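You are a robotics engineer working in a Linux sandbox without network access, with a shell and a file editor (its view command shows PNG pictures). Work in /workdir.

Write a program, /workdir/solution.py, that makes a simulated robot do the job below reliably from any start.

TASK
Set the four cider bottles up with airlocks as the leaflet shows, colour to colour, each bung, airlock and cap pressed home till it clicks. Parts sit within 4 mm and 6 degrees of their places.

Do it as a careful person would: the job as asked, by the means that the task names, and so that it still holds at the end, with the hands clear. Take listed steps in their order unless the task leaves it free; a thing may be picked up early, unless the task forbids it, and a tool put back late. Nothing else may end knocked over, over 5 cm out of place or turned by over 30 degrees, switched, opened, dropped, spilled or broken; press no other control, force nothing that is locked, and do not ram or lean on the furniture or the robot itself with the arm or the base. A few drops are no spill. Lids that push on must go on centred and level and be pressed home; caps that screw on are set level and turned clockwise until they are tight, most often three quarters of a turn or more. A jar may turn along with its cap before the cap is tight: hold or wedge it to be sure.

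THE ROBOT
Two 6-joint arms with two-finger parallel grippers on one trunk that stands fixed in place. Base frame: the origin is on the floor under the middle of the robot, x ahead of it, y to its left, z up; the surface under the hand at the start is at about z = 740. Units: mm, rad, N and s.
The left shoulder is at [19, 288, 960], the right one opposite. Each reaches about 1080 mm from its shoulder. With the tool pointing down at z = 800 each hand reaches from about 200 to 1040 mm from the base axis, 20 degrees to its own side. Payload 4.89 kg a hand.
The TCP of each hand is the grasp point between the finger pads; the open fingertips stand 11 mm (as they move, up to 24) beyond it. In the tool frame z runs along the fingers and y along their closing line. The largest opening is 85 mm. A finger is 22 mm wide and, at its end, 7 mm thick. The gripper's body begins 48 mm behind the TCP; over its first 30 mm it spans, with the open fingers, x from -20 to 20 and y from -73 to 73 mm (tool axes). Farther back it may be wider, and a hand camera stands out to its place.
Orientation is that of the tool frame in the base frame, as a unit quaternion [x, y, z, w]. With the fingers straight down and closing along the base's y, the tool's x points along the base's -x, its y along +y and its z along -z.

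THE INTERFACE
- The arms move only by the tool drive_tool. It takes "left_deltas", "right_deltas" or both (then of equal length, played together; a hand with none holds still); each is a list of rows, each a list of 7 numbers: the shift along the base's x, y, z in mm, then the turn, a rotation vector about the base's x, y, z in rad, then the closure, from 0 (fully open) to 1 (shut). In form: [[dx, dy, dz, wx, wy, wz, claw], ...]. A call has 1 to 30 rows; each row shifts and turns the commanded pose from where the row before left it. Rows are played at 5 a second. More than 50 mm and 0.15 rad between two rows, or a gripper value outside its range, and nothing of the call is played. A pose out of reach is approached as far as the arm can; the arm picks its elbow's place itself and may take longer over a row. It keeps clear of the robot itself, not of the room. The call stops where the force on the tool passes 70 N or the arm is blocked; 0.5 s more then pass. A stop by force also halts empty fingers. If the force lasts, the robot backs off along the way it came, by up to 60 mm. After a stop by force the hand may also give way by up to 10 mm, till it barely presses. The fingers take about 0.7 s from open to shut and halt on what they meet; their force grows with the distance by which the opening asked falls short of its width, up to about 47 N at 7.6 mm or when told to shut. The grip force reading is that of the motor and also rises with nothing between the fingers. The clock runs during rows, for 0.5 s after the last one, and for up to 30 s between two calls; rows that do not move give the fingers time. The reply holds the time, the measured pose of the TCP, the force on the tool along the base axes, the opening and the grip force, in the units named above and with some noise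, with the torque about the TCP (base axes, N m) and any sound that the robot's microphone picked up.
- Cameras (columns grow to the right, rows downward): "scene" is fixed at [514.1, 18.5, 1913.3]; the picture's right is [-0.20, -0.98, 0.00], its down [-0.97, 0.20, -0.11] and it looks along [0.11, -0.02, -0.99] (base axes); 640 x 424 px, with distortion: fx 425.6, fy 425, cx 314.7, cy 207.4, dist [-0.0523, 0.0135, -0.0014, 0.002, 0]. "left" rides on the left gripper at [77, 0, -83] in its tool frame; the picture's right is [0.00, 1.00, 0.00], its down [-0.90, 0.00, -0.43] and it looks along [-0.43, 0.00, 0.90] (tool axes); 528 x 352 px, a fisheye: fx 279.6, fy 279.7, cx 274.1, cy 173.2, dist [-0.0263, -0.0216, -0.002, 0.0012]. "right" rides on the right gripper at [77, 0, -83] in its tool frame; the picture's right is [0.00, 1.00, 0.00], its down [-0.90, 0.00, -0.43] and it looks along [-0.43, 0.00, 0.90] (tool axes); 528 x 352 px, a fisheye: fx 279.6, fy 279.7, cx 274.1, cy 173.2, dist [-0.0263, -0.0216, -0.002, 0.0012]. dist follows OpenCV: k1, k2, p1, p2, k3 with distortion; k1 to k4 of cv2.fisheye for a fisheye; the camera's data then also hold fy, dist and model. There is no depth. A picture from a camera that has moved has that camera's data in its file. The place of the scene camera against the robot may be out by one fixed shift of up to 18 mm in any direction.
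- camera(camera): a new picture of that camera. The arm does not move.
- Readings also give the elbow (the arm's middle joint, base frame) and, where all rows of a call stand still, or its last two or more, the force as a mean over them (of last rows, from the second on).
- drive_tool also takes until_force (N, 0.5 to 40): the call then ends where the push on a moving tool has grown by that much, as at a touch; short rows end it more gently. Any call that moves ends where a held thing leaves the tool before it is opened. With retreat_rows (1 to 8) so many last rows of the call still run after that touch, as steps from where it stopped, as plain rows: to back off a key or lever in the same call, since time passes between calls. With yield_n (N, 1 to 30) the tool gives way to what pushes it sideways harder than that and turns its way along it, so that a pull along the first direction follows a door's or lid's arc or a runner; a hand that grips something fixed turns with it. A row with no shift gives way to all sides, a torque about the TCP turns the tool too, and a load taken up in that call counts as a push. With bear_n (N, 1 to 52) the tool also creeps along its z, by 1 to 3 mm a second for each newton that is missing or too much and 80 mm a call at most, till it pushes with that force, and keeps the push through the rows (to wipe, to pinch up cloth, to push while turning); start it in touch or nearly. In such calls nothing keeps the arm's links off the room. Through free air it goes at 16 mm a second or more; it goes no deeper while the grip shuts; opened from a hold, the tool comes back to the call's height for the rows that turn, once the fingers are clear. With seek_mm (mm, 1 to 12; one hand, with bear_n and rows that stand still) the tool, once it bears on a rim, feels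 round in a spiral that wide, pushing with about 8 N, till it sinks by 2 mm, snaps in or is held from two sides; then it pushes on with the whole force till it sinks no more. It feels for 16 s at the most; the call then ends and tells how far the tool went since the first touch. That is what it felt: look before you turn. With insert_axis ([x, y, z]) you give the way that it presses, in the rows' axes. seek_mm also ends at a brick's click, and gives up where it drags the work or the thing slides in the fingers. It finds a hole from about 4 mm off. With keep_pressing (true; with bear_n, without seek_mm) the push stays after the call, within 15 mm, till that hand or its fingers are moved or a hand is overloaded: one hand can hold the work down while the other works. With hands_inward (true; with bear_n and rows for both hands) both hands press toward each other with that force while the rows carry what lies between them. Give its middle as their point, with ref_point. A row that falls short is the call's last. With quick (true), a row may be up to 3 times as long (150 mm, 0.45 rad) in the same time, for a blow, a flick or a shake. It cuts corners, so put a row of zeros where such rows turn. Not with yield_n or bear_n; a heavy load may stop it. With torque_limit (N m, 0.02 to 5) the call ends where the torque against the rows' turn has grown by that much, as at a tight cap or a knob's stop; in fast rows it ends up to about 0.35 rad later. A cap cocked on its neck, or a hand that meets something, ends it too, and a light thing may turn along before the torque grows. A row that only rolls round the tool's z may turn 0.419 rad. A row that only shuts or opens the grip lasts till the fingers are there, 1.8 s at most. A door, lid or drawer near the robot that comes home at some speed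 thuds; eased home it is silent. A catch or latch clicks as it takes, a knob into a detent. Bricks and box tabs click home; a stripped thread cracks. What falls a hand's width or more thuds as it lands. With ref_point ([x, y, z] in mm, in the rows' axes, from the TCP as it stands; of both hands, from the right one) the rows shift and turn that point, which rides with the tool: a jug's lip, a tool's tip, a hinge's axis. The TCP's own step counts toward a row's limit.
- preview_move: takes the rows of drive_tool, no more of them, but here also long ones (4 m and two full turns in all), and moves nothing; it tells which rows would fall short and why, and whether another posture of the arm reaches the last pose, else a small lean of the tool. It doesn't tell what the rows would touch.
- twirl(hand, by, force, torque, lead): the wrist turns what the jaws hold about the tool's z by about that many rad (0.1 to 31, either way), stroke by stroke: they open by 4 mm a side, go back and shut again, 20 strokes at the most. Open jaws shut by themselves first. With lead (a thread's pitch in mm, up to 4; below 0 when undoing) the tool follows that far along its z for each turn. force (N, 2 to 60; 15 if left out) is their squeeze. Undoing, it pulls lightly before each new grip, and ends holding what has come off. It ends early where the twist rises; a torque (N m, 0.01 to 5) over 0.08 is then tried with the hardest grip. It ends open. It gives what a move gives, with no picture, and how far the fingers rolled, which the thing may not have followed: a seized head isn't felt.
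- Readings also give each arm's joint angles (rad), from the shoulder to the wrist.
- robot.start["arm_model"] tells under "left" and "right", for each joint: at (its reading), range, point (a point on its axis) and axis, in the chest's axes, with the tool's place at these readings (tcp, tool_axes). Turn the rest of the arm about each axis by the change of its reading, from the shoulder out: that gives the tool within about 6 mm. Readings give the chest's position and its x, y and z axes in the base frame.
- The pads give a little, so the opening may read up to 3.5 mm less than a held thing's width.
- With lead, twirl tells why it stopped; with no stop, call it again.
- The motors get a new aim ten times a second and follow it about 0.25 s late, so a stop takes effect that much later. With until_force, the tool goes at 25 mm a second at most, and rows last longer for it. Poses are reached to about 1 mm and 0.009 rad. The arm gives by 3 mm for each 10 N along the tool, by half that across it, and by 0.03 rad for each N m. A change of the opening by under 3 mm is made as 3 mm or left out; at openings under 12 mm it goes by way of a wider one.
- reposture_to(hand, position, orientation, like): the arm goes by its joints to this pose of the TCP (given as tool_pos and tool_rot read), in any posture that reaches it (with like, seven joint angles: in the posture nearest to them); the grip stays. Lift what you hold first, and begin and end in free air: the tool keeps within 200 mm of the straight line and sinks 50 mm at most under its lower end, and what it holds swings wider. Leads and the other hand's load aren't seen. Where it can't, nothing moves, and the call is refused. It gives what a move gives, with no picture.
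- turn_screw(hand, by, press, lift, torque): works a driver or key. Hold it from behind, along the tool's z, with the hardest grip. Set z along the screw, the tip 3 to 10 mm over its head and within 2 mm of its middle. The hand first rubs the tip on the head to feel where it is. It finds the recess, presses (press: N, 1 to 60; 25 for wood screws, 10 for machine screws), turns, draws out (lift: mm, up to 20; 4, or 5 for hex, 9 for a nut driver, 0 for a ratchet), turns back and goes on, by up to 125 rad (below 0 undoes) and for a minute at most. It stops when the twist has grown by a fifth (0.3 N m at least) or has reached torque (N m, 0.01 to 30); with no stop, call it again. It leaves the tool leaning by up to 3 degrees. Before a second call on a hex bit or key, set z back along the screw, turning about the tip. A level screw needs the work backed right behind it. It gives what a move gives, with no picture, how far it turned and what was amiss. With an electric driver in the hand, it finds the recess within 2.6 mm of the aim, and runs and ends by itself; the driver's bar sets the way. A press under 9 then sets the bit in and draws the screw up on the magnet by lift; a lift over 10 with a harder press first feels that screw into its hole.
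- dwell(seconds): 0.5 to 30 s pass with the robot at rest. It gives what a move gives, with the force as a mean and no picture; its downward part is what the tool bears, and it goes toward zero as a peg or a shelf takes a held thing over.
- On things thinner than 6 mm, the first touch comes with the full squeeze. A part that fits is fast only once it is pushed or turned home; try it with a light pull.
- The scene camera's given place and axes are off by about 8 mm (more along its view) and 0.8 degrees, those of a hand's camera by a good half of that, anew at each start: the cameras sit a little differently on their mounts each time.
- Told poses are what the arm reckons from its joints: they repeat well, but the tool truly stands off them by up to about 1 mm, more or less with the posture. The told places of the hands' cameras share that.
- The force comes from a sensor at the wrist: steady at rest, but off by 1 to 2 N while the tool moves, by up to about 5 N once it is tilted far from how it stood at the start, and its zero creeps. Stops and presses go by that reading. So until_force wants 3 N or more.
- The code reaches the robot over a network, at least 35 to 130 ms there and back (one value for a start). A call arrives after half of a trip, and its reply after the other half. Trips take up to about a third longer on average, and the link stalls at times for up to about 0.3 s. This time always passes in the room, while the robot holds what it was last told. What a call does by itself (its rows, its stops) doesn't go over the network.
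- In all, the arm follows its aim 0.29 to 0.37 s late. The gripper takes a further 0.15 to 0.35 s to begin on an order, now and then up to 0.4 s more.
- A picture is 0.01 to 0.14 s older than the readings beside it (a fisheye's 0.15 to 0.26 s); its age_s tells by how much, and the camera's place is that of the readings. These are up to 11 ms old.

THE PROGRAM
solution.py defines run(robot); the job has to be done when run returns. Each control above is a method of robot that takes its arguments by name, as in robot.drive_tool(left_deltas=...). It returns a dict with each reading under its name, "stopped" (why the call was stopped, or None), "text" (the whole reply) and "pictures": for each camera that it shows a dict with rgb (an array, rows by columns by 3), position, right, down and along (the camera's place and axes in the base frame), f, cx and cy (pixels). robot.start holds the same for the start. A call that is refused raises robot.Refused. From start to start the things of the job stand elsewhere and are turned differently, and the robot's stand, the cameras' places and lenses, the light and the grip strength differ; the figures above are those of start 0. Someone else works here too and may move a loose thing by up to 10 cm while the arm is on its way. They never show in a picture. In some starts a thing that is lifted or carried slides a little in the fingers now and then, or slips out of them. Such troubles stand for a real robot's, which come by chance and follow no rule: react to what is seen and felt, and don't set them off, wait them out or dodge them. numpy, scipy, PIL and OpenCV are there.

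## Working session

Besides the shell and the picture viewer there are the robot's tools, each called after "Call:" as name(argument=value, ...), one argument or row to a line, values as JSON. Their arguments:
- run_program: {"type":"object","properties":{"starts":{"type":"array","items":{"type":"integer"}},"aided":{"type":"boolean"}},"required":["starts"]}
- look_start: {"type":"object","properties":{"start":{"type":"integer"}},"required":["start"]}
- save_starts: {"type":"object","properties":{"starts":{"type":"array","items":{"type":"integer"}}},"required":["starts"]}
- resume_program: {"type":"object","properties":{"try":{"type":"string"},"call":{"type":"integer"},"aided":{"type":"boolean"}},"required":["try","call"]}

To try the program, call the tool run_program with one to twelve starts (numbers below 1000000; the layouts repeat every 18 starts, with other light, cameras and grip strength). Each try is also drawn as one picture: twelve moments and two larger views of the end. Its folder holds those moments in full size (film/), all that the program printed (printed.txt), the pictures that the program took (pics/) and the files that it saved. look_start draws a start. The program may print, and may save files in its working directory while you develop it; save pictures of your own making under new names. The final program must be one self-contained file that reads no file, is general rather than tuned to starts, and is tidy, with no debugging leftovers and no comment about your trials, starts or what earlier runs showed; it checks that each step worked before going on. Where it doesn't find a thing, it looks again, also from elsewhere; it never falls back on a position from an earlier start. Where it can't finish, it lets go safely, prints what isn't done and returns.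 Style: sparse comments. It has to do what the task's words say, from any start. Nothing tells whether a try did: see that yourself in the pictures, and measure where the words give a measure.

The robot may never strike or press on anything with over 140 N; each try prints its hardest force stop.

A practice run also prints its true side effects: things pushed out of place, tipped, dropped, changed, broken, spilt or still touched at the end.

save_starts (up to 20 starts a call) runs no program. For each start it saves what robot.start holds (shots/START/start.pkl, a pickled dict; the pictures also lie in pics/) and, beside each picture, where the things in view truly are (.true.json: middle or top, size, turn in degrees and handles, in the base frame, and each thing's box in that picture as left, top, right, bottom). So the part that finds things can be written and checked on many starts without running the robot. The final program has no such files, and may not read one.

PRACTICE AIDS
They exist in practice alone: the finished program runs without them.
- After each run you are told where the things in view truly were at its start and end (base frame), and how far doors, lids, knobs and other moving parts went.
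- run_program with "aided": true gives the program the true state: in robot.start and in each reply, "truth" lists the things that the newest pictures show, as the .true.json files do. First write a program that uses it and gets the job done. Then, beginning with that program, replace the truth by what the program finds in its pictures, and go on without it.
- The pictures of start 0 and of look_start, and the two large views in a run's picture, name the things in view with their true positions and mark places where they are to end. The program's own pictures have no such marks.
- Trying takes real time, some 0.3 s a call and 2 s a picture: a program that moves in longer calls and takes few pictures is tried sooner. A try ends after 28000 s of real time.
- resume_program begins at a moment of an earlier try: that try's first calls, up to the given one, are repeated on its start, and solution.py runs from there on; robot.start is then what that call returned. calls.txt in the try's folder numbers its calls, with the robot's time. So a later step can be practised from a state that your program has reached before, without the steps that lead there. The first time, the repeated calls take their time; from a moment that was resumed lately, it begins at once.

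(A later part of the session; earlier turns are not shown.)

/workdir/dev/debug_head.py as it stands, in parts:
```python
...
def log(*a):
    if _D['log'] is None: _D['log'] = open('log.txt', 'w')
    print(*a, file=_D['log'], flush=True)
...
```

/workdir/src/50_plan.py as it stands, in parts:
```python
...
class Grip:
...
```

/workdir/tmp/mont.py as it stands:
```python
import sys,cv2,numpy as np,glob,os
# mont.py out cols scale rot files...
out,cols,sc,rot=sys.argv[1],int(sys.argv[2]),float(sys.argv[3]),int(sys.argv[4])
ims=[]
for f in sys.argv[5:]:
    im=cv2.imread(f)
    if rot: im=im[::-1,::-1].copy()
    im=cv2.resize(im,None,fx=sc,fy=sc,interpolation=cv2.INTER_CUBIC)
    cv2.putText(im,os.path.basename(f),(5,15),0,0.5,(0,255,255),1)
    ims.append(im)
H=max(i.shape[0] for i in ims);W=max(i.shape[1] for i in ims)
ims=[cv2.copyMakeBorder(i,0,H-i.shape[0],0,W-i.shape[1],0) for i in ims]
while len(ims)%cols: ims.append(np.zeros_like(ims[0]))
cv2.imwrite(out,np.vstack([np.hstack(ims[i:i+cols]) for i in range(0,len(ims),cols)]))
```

```bash
cd /workdir; for d in $(ls -d runs/*/ | tail -2); do echo $d; grep -v '^   \.\|^found' $d/log.txt | sed -e 's/Grip([^[]*//' | tr -s ' ' | cut -c1-170 | head -70; tail -3 $d/log.txt; done
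```

```text
runs/009_start0/
PLAN red bottle [691.72 251.21 805. ] left [ 0. 240. 240.] [805.01 125.8 817. ] 0.3
sight red bottle [691.46 251.15 805. ] moved [-0.27 -0.06 -0. ] [-0. 0. 1.] share 0.98/43 overlap 0.69/414
sight red bottle [691.46 251.25 805. ] moved [ 0. 0.1 -0. ] [-0. 0. 1.] share 0.96/70 overlap 0.71/1046
hold red bottle moved(tool) [-0.4 -0.51 0. ] axis [-0. 0. 1.] [-0.01 -0. 1. ] share 0.96/70 w 33.5
seat stand [805.44 -0.12 758. ] moved [0.3 0.08 0. ] share 0.66/58
hold red bottle moved(tool) [0.09 0.58 0.02] axis [0. 0. 1.] [0. 0. 1.] share 0.91/70 w 33.5
seat stand [804.92 -0.12 758. ] moved [-0.52 -0. -0. ] share 0.66/64
TOUCH red bottle True offset [0. 0. 0.] rel [ 0.6 -0.39 -0.21]
SEATED red bottle rel [ 0.6 -0.39 -0.21]
sight red bottle [805.71 124.74 817. ] moved [ 0.83 -1.14 -0. ] [-0. -0. 1.] share 0.81/42 overlap 0.57/378
PLAN green bottle [706.95 529.04 805. ] left [ 0. 160. 160.] [804.91 41.88 817. ] 0.2
sight green bottle [707.08 528.05 805. ] moved [ 0.13 -0.99 -0. ] [-0. -0. 1.] share 0.67/36 overlap 0.60/224
sight green bottle [707.08 528.88 805. ] moved [ 0. 0.83 -0. ] [-0. 0. 1.] share 0.73/75 overlap 0.58/489
hold green bottle moved(tool) [ 0.02 -0.36 0. ] axis [ 0. -0. 1.] [0. 0. 1.] share 0.64/74 w 33.5
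seat stand [804.87 -0.29 758. ] moved [-0.05 -0.17 -0. ] share 0.58/108
hold green bottle moved(tool) [0.37 0.31 0.02] axis [0. 0. 1.] [0. 0. 1.] share 0.62/74 w 33.5
seat stand [804.92 -0.03 758. ] moved [0.05 0.26 0. ] share 0.56/125
TOUCH green bottle True offset [0. 0. 0.] rel [ 0. 0.98 -0.22]
SEATED green bottle rel [ 0. 0.98 -0.22]
sight green bottle [805.07 42.14 817. ] moved [ 0.14 0.17 -0. ] [-0. 0. 1.] share 0.42/36 overlap 0.19/210
PLAN yellow bottle [901.76 245.67 805. ] left [ 15. 100. 100.] [804.9 -42.03 817. ] 0.4
sight yellow bottle [901.66 245.36 805. ] moved [-0.1 -0.31 -0. ] [-0. -0. 1.] share 0.99/70 overlap 0.85/1233
sight yellow bottle [901.58 245.11 805. ] moved [-0.08 -0.25 -0. ] [-0. -0. 1.] share 0.97/93 overlap 0.93/2249
hold yellow bottle moved(tool) [-0.02 -0.28 0.09] axis [-0. -0. 1.] [-0. 0. 1.] share 0.95/92 w 34.0
seat stand [804.6 -0.03 758. ] moved [-0.32 0. -0. ] share 0.59/41
hold yellow bottle moved(tool) [0.17 0.35 0.07] axis [-0. 0. 1.] [-0.01 0.01 1. ] share 0.99/91 w 34.0
seat stand [804.68 -0.03 758. ] moved [ 0.08 0. -0. ] share 0.46/59
TOUCH yellow bottle True offset [0. 0. 0.] rel [ 1.12 -0.52 0.08]
SEATED yellow bottle rel [ 1.12 -0.52 0.08]
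sight yellow bottle [805.53 -42.16 817. ] moved [ 0.87 -0.13 -0. ] [0. 0. 1.] share 0.92/66 overlap 0.69/1104
PLAN blue bottle [658.34 51.36 805. ] right [ 0. 210. 210.] [ 804.62 -126.03 817. ] 0.1
sight blue bottle [658.77 51.12 805. ] moved [ 0.42 -0.24 0. ] [0. 0. 1.] share 0.81/42 overlap 0.63/417
sight blue bottle [658.51 51.49 805. ] moved [-0.26 0.38 0. ] [-0. 0. 1.] share 0.87/82 overlap 0.62/714
hold blue bottle moved(tool) [-0.65 0.14 -0.04] axis [-0. -0. 1.] [-0. 0. 1.] share 0.89/81 w 34.0
seat stand [805.82 -0.6 758. ] moved [ 1.13 -0.57 -0. ] share 0.51/81
hold blue bottle moved(tool) [ 0.34 -0.08 -0. ] axis [-0. 0. 1.] [-0.01 0. 1. ] share 0.89/81 w 34.0
seat stand [805.68 -0.37 758. ] moved [-0.14 0.23 -0. ] share 0.51/90
TOUCH blue bottle True offset [0. 0. 0.] rel [ 0.78 0.97 16.45]
hold blue bottle moved(tool) [ 0.35 0.23 -0.02] axis [-0. 0. 1.] [0. 0.01 1. ] share 0.89/82 w 34.0
seat stand [805.2 -0.44 758. ] moved [-0.47 -0.07 -0. ] share 0.55/89
TOUCH blue bottle True offset [1.2 0. 0. ] rel [ 1.06 1.04 16.16]
hold blue bottle moved(tool) [ 0.18 0.05 -0.03] axis [-0. 0. 1.] [0. 0.01 1. ] share 0.89/83 w 34.0
seat stand [805.41 -0.29 758. ] moved [ 0.21 0.15 -0. ] share 0.49/89
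TOUCH blue bottle True offset [0.6 1.04 0. ] rel [0.73 0.45 0.29]
SEATED blue bottle rel [0.73 0.45 0.29]
sight blue bottle [ 805.58 -126.29 817. ] moved [-0.32 -1.04 -0. ] [-0. -0. 1.] share 0.83/42 overlap 0.56/423
PLAN red bung [756.3 349.93 753. ] left [ 0. 10. 350.] [805.71 124.74 881. ] 0.0
sight red bung [756.09 349.77 753. ] moved [-0.21 -0.15 0. ] [0. 0. 1.] share 0.81/86 overlap 0.94/2260
sight red bung [755.92 349.92 753. ] moved [-0.17 0.14 0. ] [-0. 0. 1.] share 0.81/115 overlap 0.95/4105
hold red bung moved(tool) [-0.03 -2.14 0.1 ] axis [0. 0. 1.] [0.01 0. 1. ] share 0.39/62 w 26.7
seat red bottle [805.26 124.92 817. ] moved [-0.45 0.17 -0. ] share 0.67/15
hold red bung moved(tool) [-0.16 -0.04 0.04] axis [0. 0. 1.] [-0. 0. 1.] share 0.71/76 w 34.8
seat red bottle [805.26 124.94 817. ] moved [-0. 0.02 -0. ] share 0.57/49
TOUCH red bung True offset [0. 0. 0.] rel [-0.46 -0.28 0.67]
SEATED red bung rel [-0.1 0.19 -1.03]
sight red bung [804.93 124.99 881. ] moved [-0.33 0.05 0. ] [ 0. -0. 1.] share 0.70/88 overlap 0.97/2310
PLAN green bung [668.15 394.94 753. ] left [ 0. 10. 340.] [804.94 41.97 881. ] 0.1
sight green bung [667.68 394.9 753. ] moved [-0.47 -0.04 0. ] [0. 0. 1.] share 0.86/86 overlap 0.96/2287
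sight green bung [667.7 394.97 753. ] moved [0.02 0.07 0. ] [-0. 0. 1.] share 0.82/115 overlap 0.96/4138
hold green bung moved(tool) [-0.23 0.3 0.07] axis [-0. -0. 1.] [ 0.01 -0. 1. ] share 0.32/57 w 25.9
seat green bottle [804.7 41.53 817. ] moved [-0.24 -0.43 -0. ] share 0.44/18
hold green bung moved(tool) [-0.34 -0.38 0.01] axis [-0. -0. 1.] [-0. 0. 1.] share 0.83/72 w 33.2
seat green bottle [804.84 42.13 817. ] moved [ 0.14 0.59 -0. ] share 0.46/41
TOUCH green bung True offset [0. 0. 0.] rel [ 0.8 -0.06 0.39]
SEATED green bung rel [ 0.75 0.13 -1.11]
sight green bung [805.49 42.64 881. ] moved [0.65 0.51 0. ] [0. 0. 1.] share 0.85/86 overlap 0.95/2250
PLAN yellow bung [708.84 150.31 753. ] right [ 0. 0. 20.] [805.53 -42.16 881. ] 0.3
sight yellow bung [708.92 150.49 753. ] moved [0.09 0.17 0. ] [0. 0. 1.] share 0.96/93 overlap 0.92/2694
sight yellow bung [709.03 150.51 753. ] moved [0.11 0.03 0. ] [-0. 0. 1.] share 0.82/128 overlap 0.94/5059
hold yellow bung moved(tool) [-0.07 2.27 0.12] axis [-0. 0.01 1. ] [-0.01 0. 1. ] share 0.42/69 w 26.7
   .382 t633 r n1 [922.9 -80.4 795.6] e [1.1 1.2 1.8] 0.006 F [ 0.2 -1.3  1.8] T [ 0.12  0.02 -0.01] w 20.8   
   .383 t635 r n5 [922.7 -80.4 826.3] e [0.9 1.2 2.5] 0.006 F [ 0.8 -1.4  1.6] T [ 0.16  0.12 -0.01] w 20.8   
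   .384 t638 r n10 [890.1 -93.7 986.8] e [0.9 0.7 3. ] 0.006 F [-0.1 -0.8  2. ] T [ 0.06  0.   -0.03] w 20.8   
runs/009_start3/
PLAN red bottle [902.87 345.41 805. ] left [ 0. 190. 190.] [703.65 126.26 817. ] 0.2
sight red bottle [903.18 345.96 805. ] moved [0.31 0.55 0. ] [-0. -0. 1.] share 0.91/46 overlap 0.61/291
sight red bottle [903.44 345.7 805. ] moved [ 0.26 -0.26 0. ] [-0. -0. 1.] share 0.79/96 overlap 0.60/630
hold red bottle moved(tool) [-0.45 0.11 -0.08] axis [ 0.01 -0. 1. ] [-0.01 -0. 1. ] share 0.92/95 w 33.6
seat stand [703.27 0.08 758. ] moved [-0.47 -0.18 -0. ] share 0.65/123
hold red bottle moved(tool) [-0.07 -0.04 -0.04] axis [ 0. -0. 1.] [-0.01 -0. 1. ] share 0.86/95 w 33.6
seat stand [703.29 -0.12 758. ] moved [ 0.02 -0.2 -0. ] share 0.62/133
TOUCH red bottle True offset [0. 0. 0.] rel [-0.15 -0.22 16.01]
hold red bottle moved(tool) [-0.41 -0.14 -0.04] axis [ 0.01 -0. 1. ] [-0. -0. 1.] share 0.77/92 w 33.6
seat stand [703.33 -0.23 758. ] moved [ 0.05 -0.11 -0. ] share 0.63/132
TOUCH red bottle True offset [1.2 0. 0. ] rel [0.29 0.3 0.55]
SEATED red bottle rel [0.29 0.3 0.55]
sight red bottle [702.59 126.61 817. ] moved [-2.31 0.84 0. ] [-0. 0. 1.] share 0.73/30 overlap 0.22/215
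PLAN green bottle [622.77 453.82 805. ] left [ 0. 260. 260.] [703.46 41.77 817. ] 0.3
sight green bottle [622.87 453.49 805. ] moved [ 0.09 -0.33 -0. ] [-0. 0. 1.] share 0.76/55 overlap 0.66/552
sight green bottle [623. 453.55 805. ] moved [ 0.13 0.07 -0. ] [-0. 0. 1.] share 0.87/79 overlap 0.65/1150
hold green bottle moved(tool) [-0.59 0.32 0.02] axis [-0. -0. 1.] [-0. -0.02 1. ] share 0.84/79 w 33.2
seat stand [703.89 -0.23 758. ] moved [ 0.56 -0. 0. ] share 0.58/52
hold green bottle moved(tool) [-0.12 0.17 0.02] axis [0. 0. 1.] [0. 0. 1.] share 0.82/79 w 33.2
seat stand [703.92 -0.23 758. ] moved [ 0.03 0. -0. ] share 0.56/64
TOUCH green bottle True offset [0. 0. 0.] rel [0.15 1.09 0.65]
SEATED green bottle rel [0.15 1.09 0.65]
sight green bottle [703.74 41.96 817. ] moved [-0.32 0.19 -0. ] [ 0. -0. 1.] share 0.49/51 overlap 0.22/375
PLAN yellow bottle [812.35 101.4 805. ] left [ 0. 260. 260.] [703.79 -42.23 817. ] 0.4
sight yellow bottle [812.71 101.58 805. ] moved [ 0.36 0.18 -0. ] [-0. 0. 1.] share 0.91/56 overlap 0.78/510
sight yellow bottle [812.95 101.51 805. ] moved [ 0.23 -0.07 -0. ] [-0. 0. 1.] share 0.96/79 overlap 0.80/1262
hold yellow bottle moved(tool) [-0.17 0.8 0.01] axis [-0. -0.01 1. ] [-0. -0.01 1. ] share 0.96/79 w 33.2
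seat stand [703.94 0.4 758. ] moved [ 0.01 0.63 -0. ] share 0.63/52
hold yellow bottle moved(tool) [-0.04 -0.11 0.01] axis [-0. 0. 1.] [-0. -0. 1.] share 0.94/80 w 33.2
seat stand [704.23 0.4 758. ] moved [ 0.29 0. -0. ] share 0.66/68
TOUCH yellow bottle True offset [0. 0. 0.] rel [ 0.14 -0.34 0.09]
SEATED yellow bottle rel [ 0.14 -0.34 0.09]
sight yellow bottle [704.29 -42.32 817. ] moved [ 0.16 -0.73 -0. ] [-0. -0. 1.] share 0.91/54 overlap 0.38/453
PLAN blue bottle [553.38 58.27 805. ] right [ 0. 270. 270.] [ 703.95 -125.6 817. ] 0.3
sight blue bottle [553.62 57.58 805. ] moved [ 0.24 -0.69 -0. ] [-0. 0. 1.] share 0.93/60 overlap 0.84/577
sight blue bottle [553.7 57.69 805. ] moved [ 0.08 0.11 -0. ] [-0. 0. 1.] share 0.95/85 overlap 0.88/1394
hold blue bottle moved(tool) [-0.69 -0.08 -0.02] axis [ 0. -0. 1.] [ 0. -0.01 1. ] share 0.92/85 w 34.0
seat stand [704.14 1.14 758. ] moved [-0.09 0.74 0. ] share 0.72/65
hold blue bottle moved(tool) [-0.11 -0.33 -0.04] axis [ 0. -0. 1.] [ 0. -0. 1.] share 0.92/85 w 34.0
seat stand [704.59 0.72 758. ] moved [ 0.45 -0.42 0. ] share 0.82/72
TOUCH blue bottle True offset [0. 0. 0.] rel [ 1.4 -0.46 1.35]
SEATED blue bottle rel [ 1.4 -0.46 1.35]
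sight blue bottle [ 705.02 -125.73 817. ] moved [ 0.37 -0.46 -0. ] [ 0. -0. 1.] share 0.69/59 overlap 0.61/484
PLAN red bung [512.48 268.3 753. ] left [ 0. 40. 350.] [704.9 125.77 881. ] 0.1
sight red bung [511.91 267.83 753. ] moved [-0.57 -0.47 0. ] [-0. 0. 1.] share 0.83/89 overlap 0.96/2486
sight red bung [511.7 267.55 753. ] moved [-0.22 -0.28 -0. ] [0. 0. 1.] share 0.85/122 overlap 0.98/4725
hold red bung moved(tool) [ 0.24 -1.28 0.16] axis [0. 0. 1.] [0.01 0. 1. ] share 0.30/67 w 27.2
seat red bottle [703.34 127.3 817. ] moved [-1.56 1.53 -0. ] share 0.62/16
hold red bung moved(tool) [-0.12 0.49 0.05] axis [0. 0. 1.] [0. 0. 1.] share 0.78/88 w 36.0
seat red bottle [702.95 126.5 817. ] moved [-0.39 -0.8 -0. ] share 0.65/49
TOUCH red bung True offset [0. 0. 0.] rel [-0.47 0.02 0.45]
SEATED red bung rel [-0.06 0.3 -0.75]
sight red bung [702.66 126.75 881. ] moved [-0.29 0.25 0. ] [-0. -0. 1.] share 0.85/89 overlap 0.96/2486
PLAN green bung [549.12 200.63 753. ] left [ 0. 350. 340.] [704.05 41.77 881. ] 0.0
sight green bung [547.65 200.26 753. ] moved [-1.47 -0.37 0. ] [-0. 0. 1.] share 0.88/90 overlap 0.95/2542
sight green bung [547.65 200.46 753. ] moved [0.01 0.2 0. ] [-0. -0. 1.] share 0.82/123 overlap 0.97/4775
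hold green bung moved(tool) [-0.38 2.07 0.08] axis [-0. -0. 1.] [ 0. -0. 1.] share 0.39/67 w 26.4
seat green bottle [703.44 42.79 817. ] moved [-0.62 1.02 -0. ] share 0.30/20
hold green bung moved(tool) [-0.35 0.68 0.3 ] axis [ 0. -0. 1.] [ 0.01 -0. 1. ] share 0.77/84 w 34.0
seat green bottle [703.17 42.43 817. ] moved [-0.88 0.66 -0. ] share 0.56/45
TOUCH green bung True offset [0. 0. 0.] rel [ 0.39 -0.29 0.3 ]
SEATED green bung rel [ 0.65 0.18 -0.81]
sight green bung [703.09 42.18 881. ] moved [-0.08 -0.26 0. ] [-0. 0. 1.] share 0.84/90 overlap 0.93/2507
PLAN yellow bung [548.98 373.55 753. ] left [ 0. 10. 330.] [704.29 -42.32 881. ] 0.0
sight yellow bung [548.29 373.34 753. ] moved [-0.69 -0.21 0. ] [-0. 0. 1.] share 0.88/90 overlap 0.96/2504
sight yellow bung [548.1 373.4 753. ] moved [-0.19 0.06 -0. ] [-0. 0. 1.] share 0.84/124 overlap 0.97/4661
hold yellow bung moved(tool) [ 0.42 -0.75 0.19] axis [0. 0. 1.] [ 0.01 -0. 1. ] share 0.32/65 w 26.8
seat yellow bottle [703.8 -42.34 817. ] moved [-0.49 -0.02 -0. ] share 0.74/23
hold yellow bung moved(tool) [0.39 0.29 0.24] axis [-0. 0. 1.] [-0.01 0.01 1. ] share 0.77/87 w 35.2
seat yellow bottle [703.62 -41.72 817. ] moved [-0.18 0.62 -0. ] share 0.77/48
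   .265 t446 l n3 [704.  -41.8 880.4] e [ 1.8 -0.7 25. ] 0.017 F [-5.6  3.4 40.9] T [-0.76  0.75 -0.14] w 34.0   
   .266 t447 l n3 [704.1 -41.8 880.4] e [ 2.8 -1.4 28.1] 0.024 F [-5.3 -2.1 44.8] T [ 0.51  0.06 -0.09] w 34.0   
   .267 t448 l n2 [704.  -42.  880.4] e [ 3.6 -1.4 30.2] 0.026 F [ 0.   4.7 46.4] T [-0.48  0.31  0.14] w 34.0   
```

```bash
cd /workdir && cat > dev/lg.sh <<'E'
#!/bin/bash
# lg.sh try 'from-regex' nlines
grep -m1 -A${3:-30} "$2" /workdir/runs/$1/log.txt | sed -e 's/Grip([^[]*//' -e "s/{'until_force': \([0-9.]*\)}/U\1/" -e 's/\[ */[/g' -e 's/ *\]/]/g' | tr -s ' ' | cut -c1-${4:-150}
E
chmod +x dev/lg.sh; dev/lg.sh 009_start3 'TOUCH green bung' 8;  dev/lg.sh 009_start3 'TOUCH yellow bung' 17; grep -h 'TOUCH\|SEATED' runs/009_start0/log.txt | tail -16 | tr -s ' '; dev/lg.sh 009_start0 'TOUCH white float' 5
```

```text
TOUCH green bung True offset [0. 0. 0.] rel [0.39 -0.29 0.3]
 .173 t298 l n3 [704.3 41.1 907.1] e [0.3 -0.2 5.3] 0.002 F [-0.8 2.3 9.7] T [0.11 0.14 0.03] w 34.8 
 .174 t300 l n4 [704.1 41.6 906.2] e [0.2 -0.2 10.6] 0.006 F [-1.9 3.4 18.8] T [0.25 0.11 -0.05] w 34.8 snap
SEATED green bung rel [0.65 0.18 -0.81]
 .175 t301 l n2 [704.1 41.4 906.3] e [0. -0.2 0.1] 0.002 F [-0.3 1.5 0.4] T [0.42 0.1 0.05] w 34.8 
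 .176 t302 l n1 [704.2 40.4 906.2] e [0.1 -1.2 0.] 0.007 F [0.2 -0.6 0.2] T [0.07 0.02 0.03] w 60.4 
 .177 t304 l n6 [703.6 40.5 960.9] e [0.2 -1. -0.3] 0.007 F [0.7 -0.6 0.5] T [0.09 0.12 0.03] w 60.4 
 .178 look left
sight green bung [703.09 42.18 881.] moved [-0.08 -0.26 0.] [-0. 0. 1.] share 0.84/90 overlap 0.93/2507
TOUCH yellow bung True offset [0. 0. 0.] rel [0.07 0.17 0.26]
 .195 t333 l n3 [703.1 -41.5 907.2] e [0.1 -0. 5.9] 0.002 F [-2.4 1.5 11.2] T [0.15 0.15 0.02] w 36.0 
 .196 t334 l n3 [703.4 -41.6 907.1] e [0.8 -0.4 11.4] 0.000 F [-3.7 1.9 20.2] T [0.09 0.16 0.02] w 36.0 
 .197 t336 l n3 [703.3 -41.6 906.9] e [1.4 -0.7 16.8] 0.004 F [-3.4 1.7 31.] T [0.1 0.11 0.03] w 36.0 
 .198 t337 l n3 [703.3 -41.6 906.7] e [2. -0.9 20.9] 0.012 F [-4.6 2.4 37.8] T [0.11 0.03 0.03] w 36.0 
 .199 t338 l n3 [703.7 -42.1 902.2] e [3.1 -1.8 20.7] 0.014 F [-1.2 2.4 36.3] T [0. 0.08 0.05] w 36.0 
 .200 t340 l n4 [703.6 -42.1 895.] e [3.3 -2.2 21.6] 0.018 F [0.9 0.3 37.7] T [0.04 -0.01 0.02] w 35.6 
 .201 t342 l n4 [703.8 -42.2 886.5] e [3.4 -2.4 21.5] 0.018 F [0.8 0.2 37.7] T [0.1 -0.07 -0.01] w 35.2 
 .202 t344 l n7 [704. -42. 926.4] e [0.8 -0.2 0.4] 0.007 F [0.3 -0.5 -4.9] T [0.06 0.07 -0.01] w 35.2 
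 .203 look left
hold yellow bung moved(tool) [0.63 -0.61 0.04] axis [0.01 -0. 1.] [0.01 -0.01 1.] share 0.15/86 w 35.2
seat yellow bottle [705.84 -42.22 817.] moved [2.23 -0.5 0.] share 0.27/49
 .204 t345 l n2 [705.2 -42.1 923.4] e [0.8 -0.3 0.4] 0.005 F [0.4 -0.3 -4.7] T [0.03 0.08 -0.03] w 35.2 
 .205 t348 l n13 [705.7 -42.4 901.3] e [1.3 -0.6 0.3] 0.004 F [0.5 -0.7 -4.3] T [0.03 0.1 0.04] w 35.2 U4 
TOUCH yellow bung False offset [1.2 0. 0.] rel [2.4 -0.53 -5.74]
 .206 t350 l n3 [705.2 -42.4 895.8] e [0.8 -0.6 0.5] 0.005 F [0.5 -0.1 -4.2] T [-0.01 0.09 0.02] w 35.2 
 .207 t352 l n5 [705.1 -42.4 888.] e [0.7 -0.6 3.3] 0.005 F [-0.9 0.4 2.8] T [0.07 0.05 0.03] w 35.2 
 .208 t353 l n5 [705.3 -42. 887.1] e [1.1 -0.4 14.1] 0.005 F [-3.9 2.6 22.5] T [0.09 0.06 0.02] w 35.2 
TOUCH yellow bung True offset [0. 0. 0.] rel [-0.07 0.63 0.74]
SEATED yellow bung rel [ 0.17 0.34 -0.64]
TOUCH blue bung True offset [0. 0. 0.] rel [0.16 0.04 0.89]
SEATED blue bung rel [ 0.01 0.46 -0.31]
TOUCH red airlock True offset [0. 0. 0.] rel [-0.68 -0.08 1.82]
SEATED red airlock rel [-0. 0.21 0.68]
TOUCH green airlock True offset [0. 0. 0.] rel [0.28 0.18 1.72]
SEATED green airlock rel [0.78 0.31 0.58]
TOUCH yellow airlock True offset [0. 0. 0.] rel [ 0.89 -0.44 1.76]
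SEATED yellow airlock rel [1.44 0.06 0.45]
TOUCH blue airlock True offset [0. 0. 0.] rel [-0.26 0.05 1.46]
SEATED blue airlock rel [0.17 0.25 0.27]
TOUCH white float False offset [0. 0. 0.] rel [ 0.34 -0.01 1.4 ]
SEATED white float rel [ 0.34 -0.01 1.4 ]
TOUCH white float False offset [0. 0. 0.] rel [-0.29 -1.08 0.44]
SEATED white float rel [-0.29 -1.08 0.44]
TOUCH white float False offset [0. 0. 0.] rel [0.34 -0.01 1.4]
SEATED white float rel [0.34 -0.01 1.4]
 .347 t570 r n2 [803.6 123.4 980.7] e [-0.3 -0.1 1.1] 0.000 F [0.2 -1.1 1.5] T [0.15 0.06 0.03] w 20.8 
 .348 t571 r n1 [803.6 123.4 980.6] e [-0.3 -0.1 1.] 0.000 F [0. -1.1 1.6] T [0.14 0.05 0.03] w 46.7 
 .349 t573 r n6 [791.8 116. 1034.] e [0. -0.2 1.3] 0.000 F [0.2 -1.4 1.2] T [0.18 0.06 0.02] w 46.7 
 .350 look right
```

```bash
cd /workdir && grep '^   \.' runs/009_start0/log.txt | grep -v look | sed -n '225,300p' | sed -e 's/ T \[[^]]*\]//' -e "s/{'until_force': \([0-9.]*\)}/U\1/" -e 's/\[ */[/g' -e 's/ *\]/]/g' -e 's/ t[0-9]* . / /' -e 's/\[[0-9. -]*\] e/e/' | tr -s ' ' | cut -c1-80
```

```text
 .301 n3 e [0.6 -2.7 14.] 0.006 F [-1.6 -3.8 31.2] w 34.0 snap
 .302 n2 e [-0.5 -0.3 0.2] 0.003 F [-0.7 0.5 4.7] w 34.0 
 .303 n1 e [-0.5 -0.4 0.] 0.008 F [-0.1 -0.5 3.9] w 59.7 
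 .304 n6 e [-0.4 -0.5 -0.3] 0.008 F [-0.5 0.6 3.9] w 59.7 
 .306 n10 e [-0.3 -0.3 -0.2] 0.007 F [-1.5 1.1 0.4] w 59.7 
 .307 n3 e [-0.8 -0.3 -1.] 0.006 F [-1. 1.1 0.4] w 59.7 
 .309 n8 e [-0.5 0. -0.5] 0.005 F [-1.1 1. 0.4] w 59.7 U6 
 .310 n9 e [-0.2 0. -1.4] 0.005 F [-1.2 1.2 0.5] w 59.7 U6 
 .312 n2 e [-0.8 -0. -1.3] 0.008 F [-1.4 1.5 0.7] w 59.7 U6 
 .313 n1 e [-0.8 -0. -1.2] 0.008 F [-1.2 1.9 0.2] w 34.0 
 .314 n5 e [-0.9 0.1 -0.9] 0.008 F [-1.8 1.4 -0.5] w 34.0 
 .315 n14 e [-1.4 -0.5 -0.5] 0.006 F [0.2 -2.1 3.5] w 34.0 
 .317 n5 e [-0.6 -0.7 -1.1] 0.004 F [0. -2. 3.7] w 34.0 
 .319 n2 e [-0.8 -0.3 -0.6] 0.004 F [0.5 -2. 3.8] w 34.0 
 .320 n17 e [-0.4 0. 7.4] 0.004 F [1.3 -1.3 4.7] w 34.0 U4 stopped in row 15 (ri
 .321 n3 e [-0.7 -0.4 4.7] 0.004 F [-0.4 -1.9 12.9] w 34.0 
 .322 n3 e [-1.5 -0.6 9.9] 0.007 F [-2.8 -3.4 21.2] w 34.0 
 .323 n3 e [-2.1 -0.5 15.1] 0.014 F [-3.8 -4.2 30.] w 34.0 
 .324 n3 e [-2.1 -0.6 19.4] 0.015 F [-5.1 -2.1 36.9] w 34.0 snap
 .325 n2 e [-0.4 -0.3 0.2] 0.003 F [0.6 -1.8 5.9] w 34.0 
 .326 n1 e [-0.4 -0.3 0.2] 0.002 F [0.5 -2.6 3.1] w 59.7 
 .327 n6 e [-0.1 -0.2 0.4] 0.002 F [0.3 -2.4 3.3] w 59.7 
 .329 n7 e [-0.7 -0.5 0.7] 0.006 F [-0.2 -1.8 0.6] w 59.7 
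 .330 n1 e [-0.5 -0.3 0.7] 0.006 F [0.2 -1.7 0.5] w 46.7 
 .331 n3 e [-0.5 0.2 0.2] 0.006 F [0.1 -2. 0.7] w 46.7 
 .333 n8 e [-0.7 -0.4 1.] 0.006 F [-0.3 -1. 0.4] w 46.7 U6 
 .334 n9 e [-0. 0.2 0.9] 0.006 F [0.1 -1.6 1.1] w 46.7 U6 
 .336 n2 e [0.4 -0.1 0.9] 0.006 F [0.3 -1.7 0.9] w 46.7 U6 
 .337 n1 e [0.3 -0.1 0.9] 0.006 F [0.1 -1.3 0.9] w 20.8 
 .338 n5 e [-0.1 -0.1 0.8] 0.006 F [-0.1 -1.6 0.9] w 20.8 
 .339 n3 e [0.1 -0.9 0.8] 0.006 F [0.8 -1.5 0.7] w 20.8 
 .340 n18 e [-0.2 0.3 1.8] 0.005 F [-0.6 -1.2 1.] w 20.8 
 .341 n3 e [0.1 0.6 1.3] 0.005 F [-0.1 -2.2 1.5] w 20.8 
 .343 n5 e [0.4 -0.2 1.7] 0.005 F [0. -1.4 2.3] w 20.8 
 .345 n2 e [0.6 -0.1 2.] 0.005 F [0.4 -1.2 1.5] w 20.8 
 .346 n16 e [0.4 -0.2 1.4] 0.005 F [0.1 -1.1 1.5] w 20.8 U4 
 .347 n2 e [-0.3 -0.1 1.1] 0.000 F [0.2 -1.1 1.5] w 20.8 
 .348 n1 e [-0.3 -0.1 1.] 0.000 F [0. -1.1 1.6] w 46.7 
 .349 n6 e [0. -0.2 1.3] 0.000 F [0.2 -1.4 1.2] w 46.7 
 .351 n19 e [-1. -0.6 0.5] 0.007 F [0.3 0. -0.1] w 46.7 
 .352 n16 e [-0.4 -0.1 0.3] 0.007 F [1. 0.1 -0.6] w 60.5 
 .353 n1 e [-0.4 0. 0.3] 0.007 F [1.2 0.1 -0.6] w 47.2 
 .354 n3 e [0.4 0.2 0.5] 0.007 F [0.5 0.5 -0.7] w 47.2 
 .356 n8 e [0.1 -0.9 0.5] 0.007 F [0.7 1. -0.9] w 47.2 U6 
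 .357 n9 e [-0.3 -0.6 1.1] 0.007 F [1. 0.7 -0.8] w 47.2 U6 
 .359 n2 e [-0.6 -0.9 1.1] 0.007 F [1.2 0.7 -0.9] w 47.2 U6 
 .360 n1 e [-0.6 -0.9 1.2] 0.007 F [1.2 0.8 -0.8] w 20.8 
 .361 n5 e [-0.6 -0.7 0.5] 0.007 F [0.8 0.5 -1.6] w 20.8 
 .362 n12 e [-0.7 -0.9 0.4] 0.003 F [1.4 0.8 -0.5] w 20.8 
 .364 n5 e [-0.8 -1.3 0.3] 0.002 F [0.6 1.3 -0.7] w 20.8 
 .366 n2 e [-0.2 -0.7 0.7] 0.001 F [1.4 0.8 -0.6] w 20.8 
 .367 n16 e [-0.3 -1.1 0.4] 0.001 F [0.3 0. -0.5] w 20.8 U4 
 .368 n2 e [0. -0.9 0.2] 0.000 F [0.4 0.2 -1.2] w 20.8 
 .369 n1 e [0. -0.9 0.2] 0.000 F [0.4 0.3 -1.2] w 47.2 
 .370 n6 e [-1. -1.5 1.4] 0.000 F [1.2 0.5 -1.1] w 47.2 
 .372 n16 e [-0.6 -2.1 1.2] 0.009 F [0.5 1.3 -0.9] w 47.2 
 .373 n3 e [-0.6 -0.6 0.8] 0.006 F [0. -0.2 0.4] w 46.7 
 .374 n17 e [0.3 0.1 2.] 0.006 F [-0.5 -1. 1.9] w 46.7 
 .375 n8 e [0.5 0. 1.9] 0.006 F [0.2 -0.7 2.3] w 46.7 
 .376 n3 e [0.4 0.4 1.5] 0.006 F [0.3 -1.1 1.9] w 46.7 
 .378 n8 e [0.8 1. 1.7] 0.006 F [-0.4 -0.9 2.9] w 46.7 U6 
 .379 n9 e [1. 0.9 1.8] 0.006 F [0. -1.4 2.1] w 46.7 U6 
 .381 n2 e [1.1 1.1 1.8] 0.006 F [0. -1.7 2.1] w 46.7 U6 
 .382 n1 e [1.1 1.2 1.8] 0.006 F [0.2 -1.3 1.8] w 20.8 
 .383 n5 e [0.9 1.2 2.5] 0.006 F [0.8 -1.4 1.6] w 20.8 
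 .384 n10 e [0.9 0.7 3.] 0.006 F [-0.1 -0.8 2.] w 20.8 
```

```bash
cd /workdir && ls src dev runs | tr '\n' ' ' && wc -l src/*.py | tail -9
```

```text
dev: base0.py build.py common.py debug_head.py exp_head.py lg.sh t_cal.py t_cal2.py t_col.py t_crop.py t_det.py t_dim.py t_plan.py t_sc.py  runs: 002_start1 003_start0 004_start0 004_start1 004_start12 004_start14 004_start16 004_start3 004_start5 004_start9 005_start0 006_start0 007_start0 008_start0 009_start0 009_start3  src: 10_shapes.py 15_hand.py 20_view.py 30_find.py 40_arm.py 50_plan.py 60_job.py   194 src/10_shapes.py
   88 src/15_hand.py
  152 src/20_view.py
  274 src/30_find.py
  132 src/40_arm.py
  144 src/50_plan.py
  262 src/60_job.py
 1246 total
```

```bash
cd /workdir && python tmp/mont.py tmp/a.png 3 1 0 $(for n in 316 318 342 344 350 371; do ls runs/009_start0/pics/${n}_*.png; done) 2>&1 | tail -3; ls runs/009_start0/pics/*.png | tail -14 | xargs -n1 basename | tr '\n' ' '
```

```text
361_right.png 371_right.png 375_right.png 378_right.png 386_right.png 388_right.png 394_right.png 400_left.png 403_left.png 408_left.png 410_left.png 416_left.png 423_right.png 426_right.png ls: cannot access 'runs/009_start0/pics/316_*.png': No such file or directory
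ls: cannot access 'runs/009_start0/pics/318_*.png': No such file or directory
ls: cannot access 'runs/009_start0/pics/342_*.png': No such file or directory
ls: cannot access 'runs/009_start0/pics/344_*.png': No such file or directory
```

View /workdir/tmp/a.png

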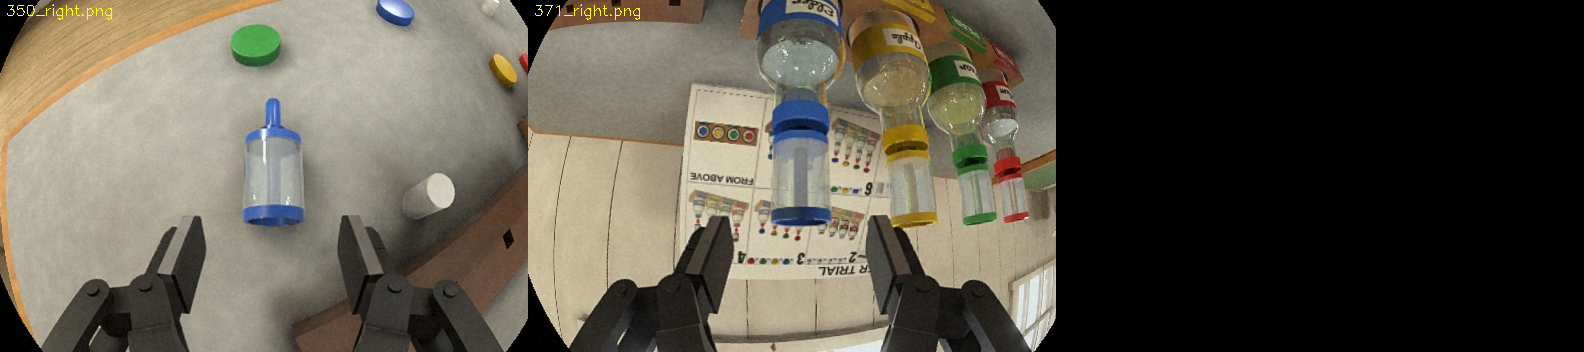

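```bash
cd /workdir && sed -n '340p;374p' runs/009_start0/calls.txt | cut -c1-300; ls runs/009_start0; python - <<'E'
import re,numpy as np
L=[l for l in open('/workdir/runs/009_start0/log.txt') if l.startswith('   .') and 'look' not in l]
prev={};X=[];Y=[]
for l in L:
    m=re.match(r'\s+\.(\d+) t\d+ (\w) n(\d+) \[(.*?)\] e \[(.*?)\]',l); h=m[2]; n=int(m[3]); p=np.array(m[4].split(),float); e=np.array(m[5].split(),float)
    if h in prev and 6<n<30 and 'stopped' not in l and np.abs(e).max()<3.5 and np.abs(prev[h][1]).max()<3.5:
        d=((p-e)-(prev[h][0]-prev[h][1]))/(n-1); X+=list((np.round(d,1)-d)*(n-1)); Y+=list(e-prev[h][1])
    prev[h]=(p,e)
print(len(X),'corr with 0.1 mm rounding',np.corrcoef(X,Y)[0,1],np.polyfit(X,Y,1))
E
```

```text
340 560.3 s drive_tool
374 621.6 s drive_tool
calls.txt
film
film.png
log.txt
looks.pkl
pics
printed.txt
solution.py
267 corr with 0.1 mm rounding 0.5706575244663313 [ 0.92089101 -0.00318237]
```

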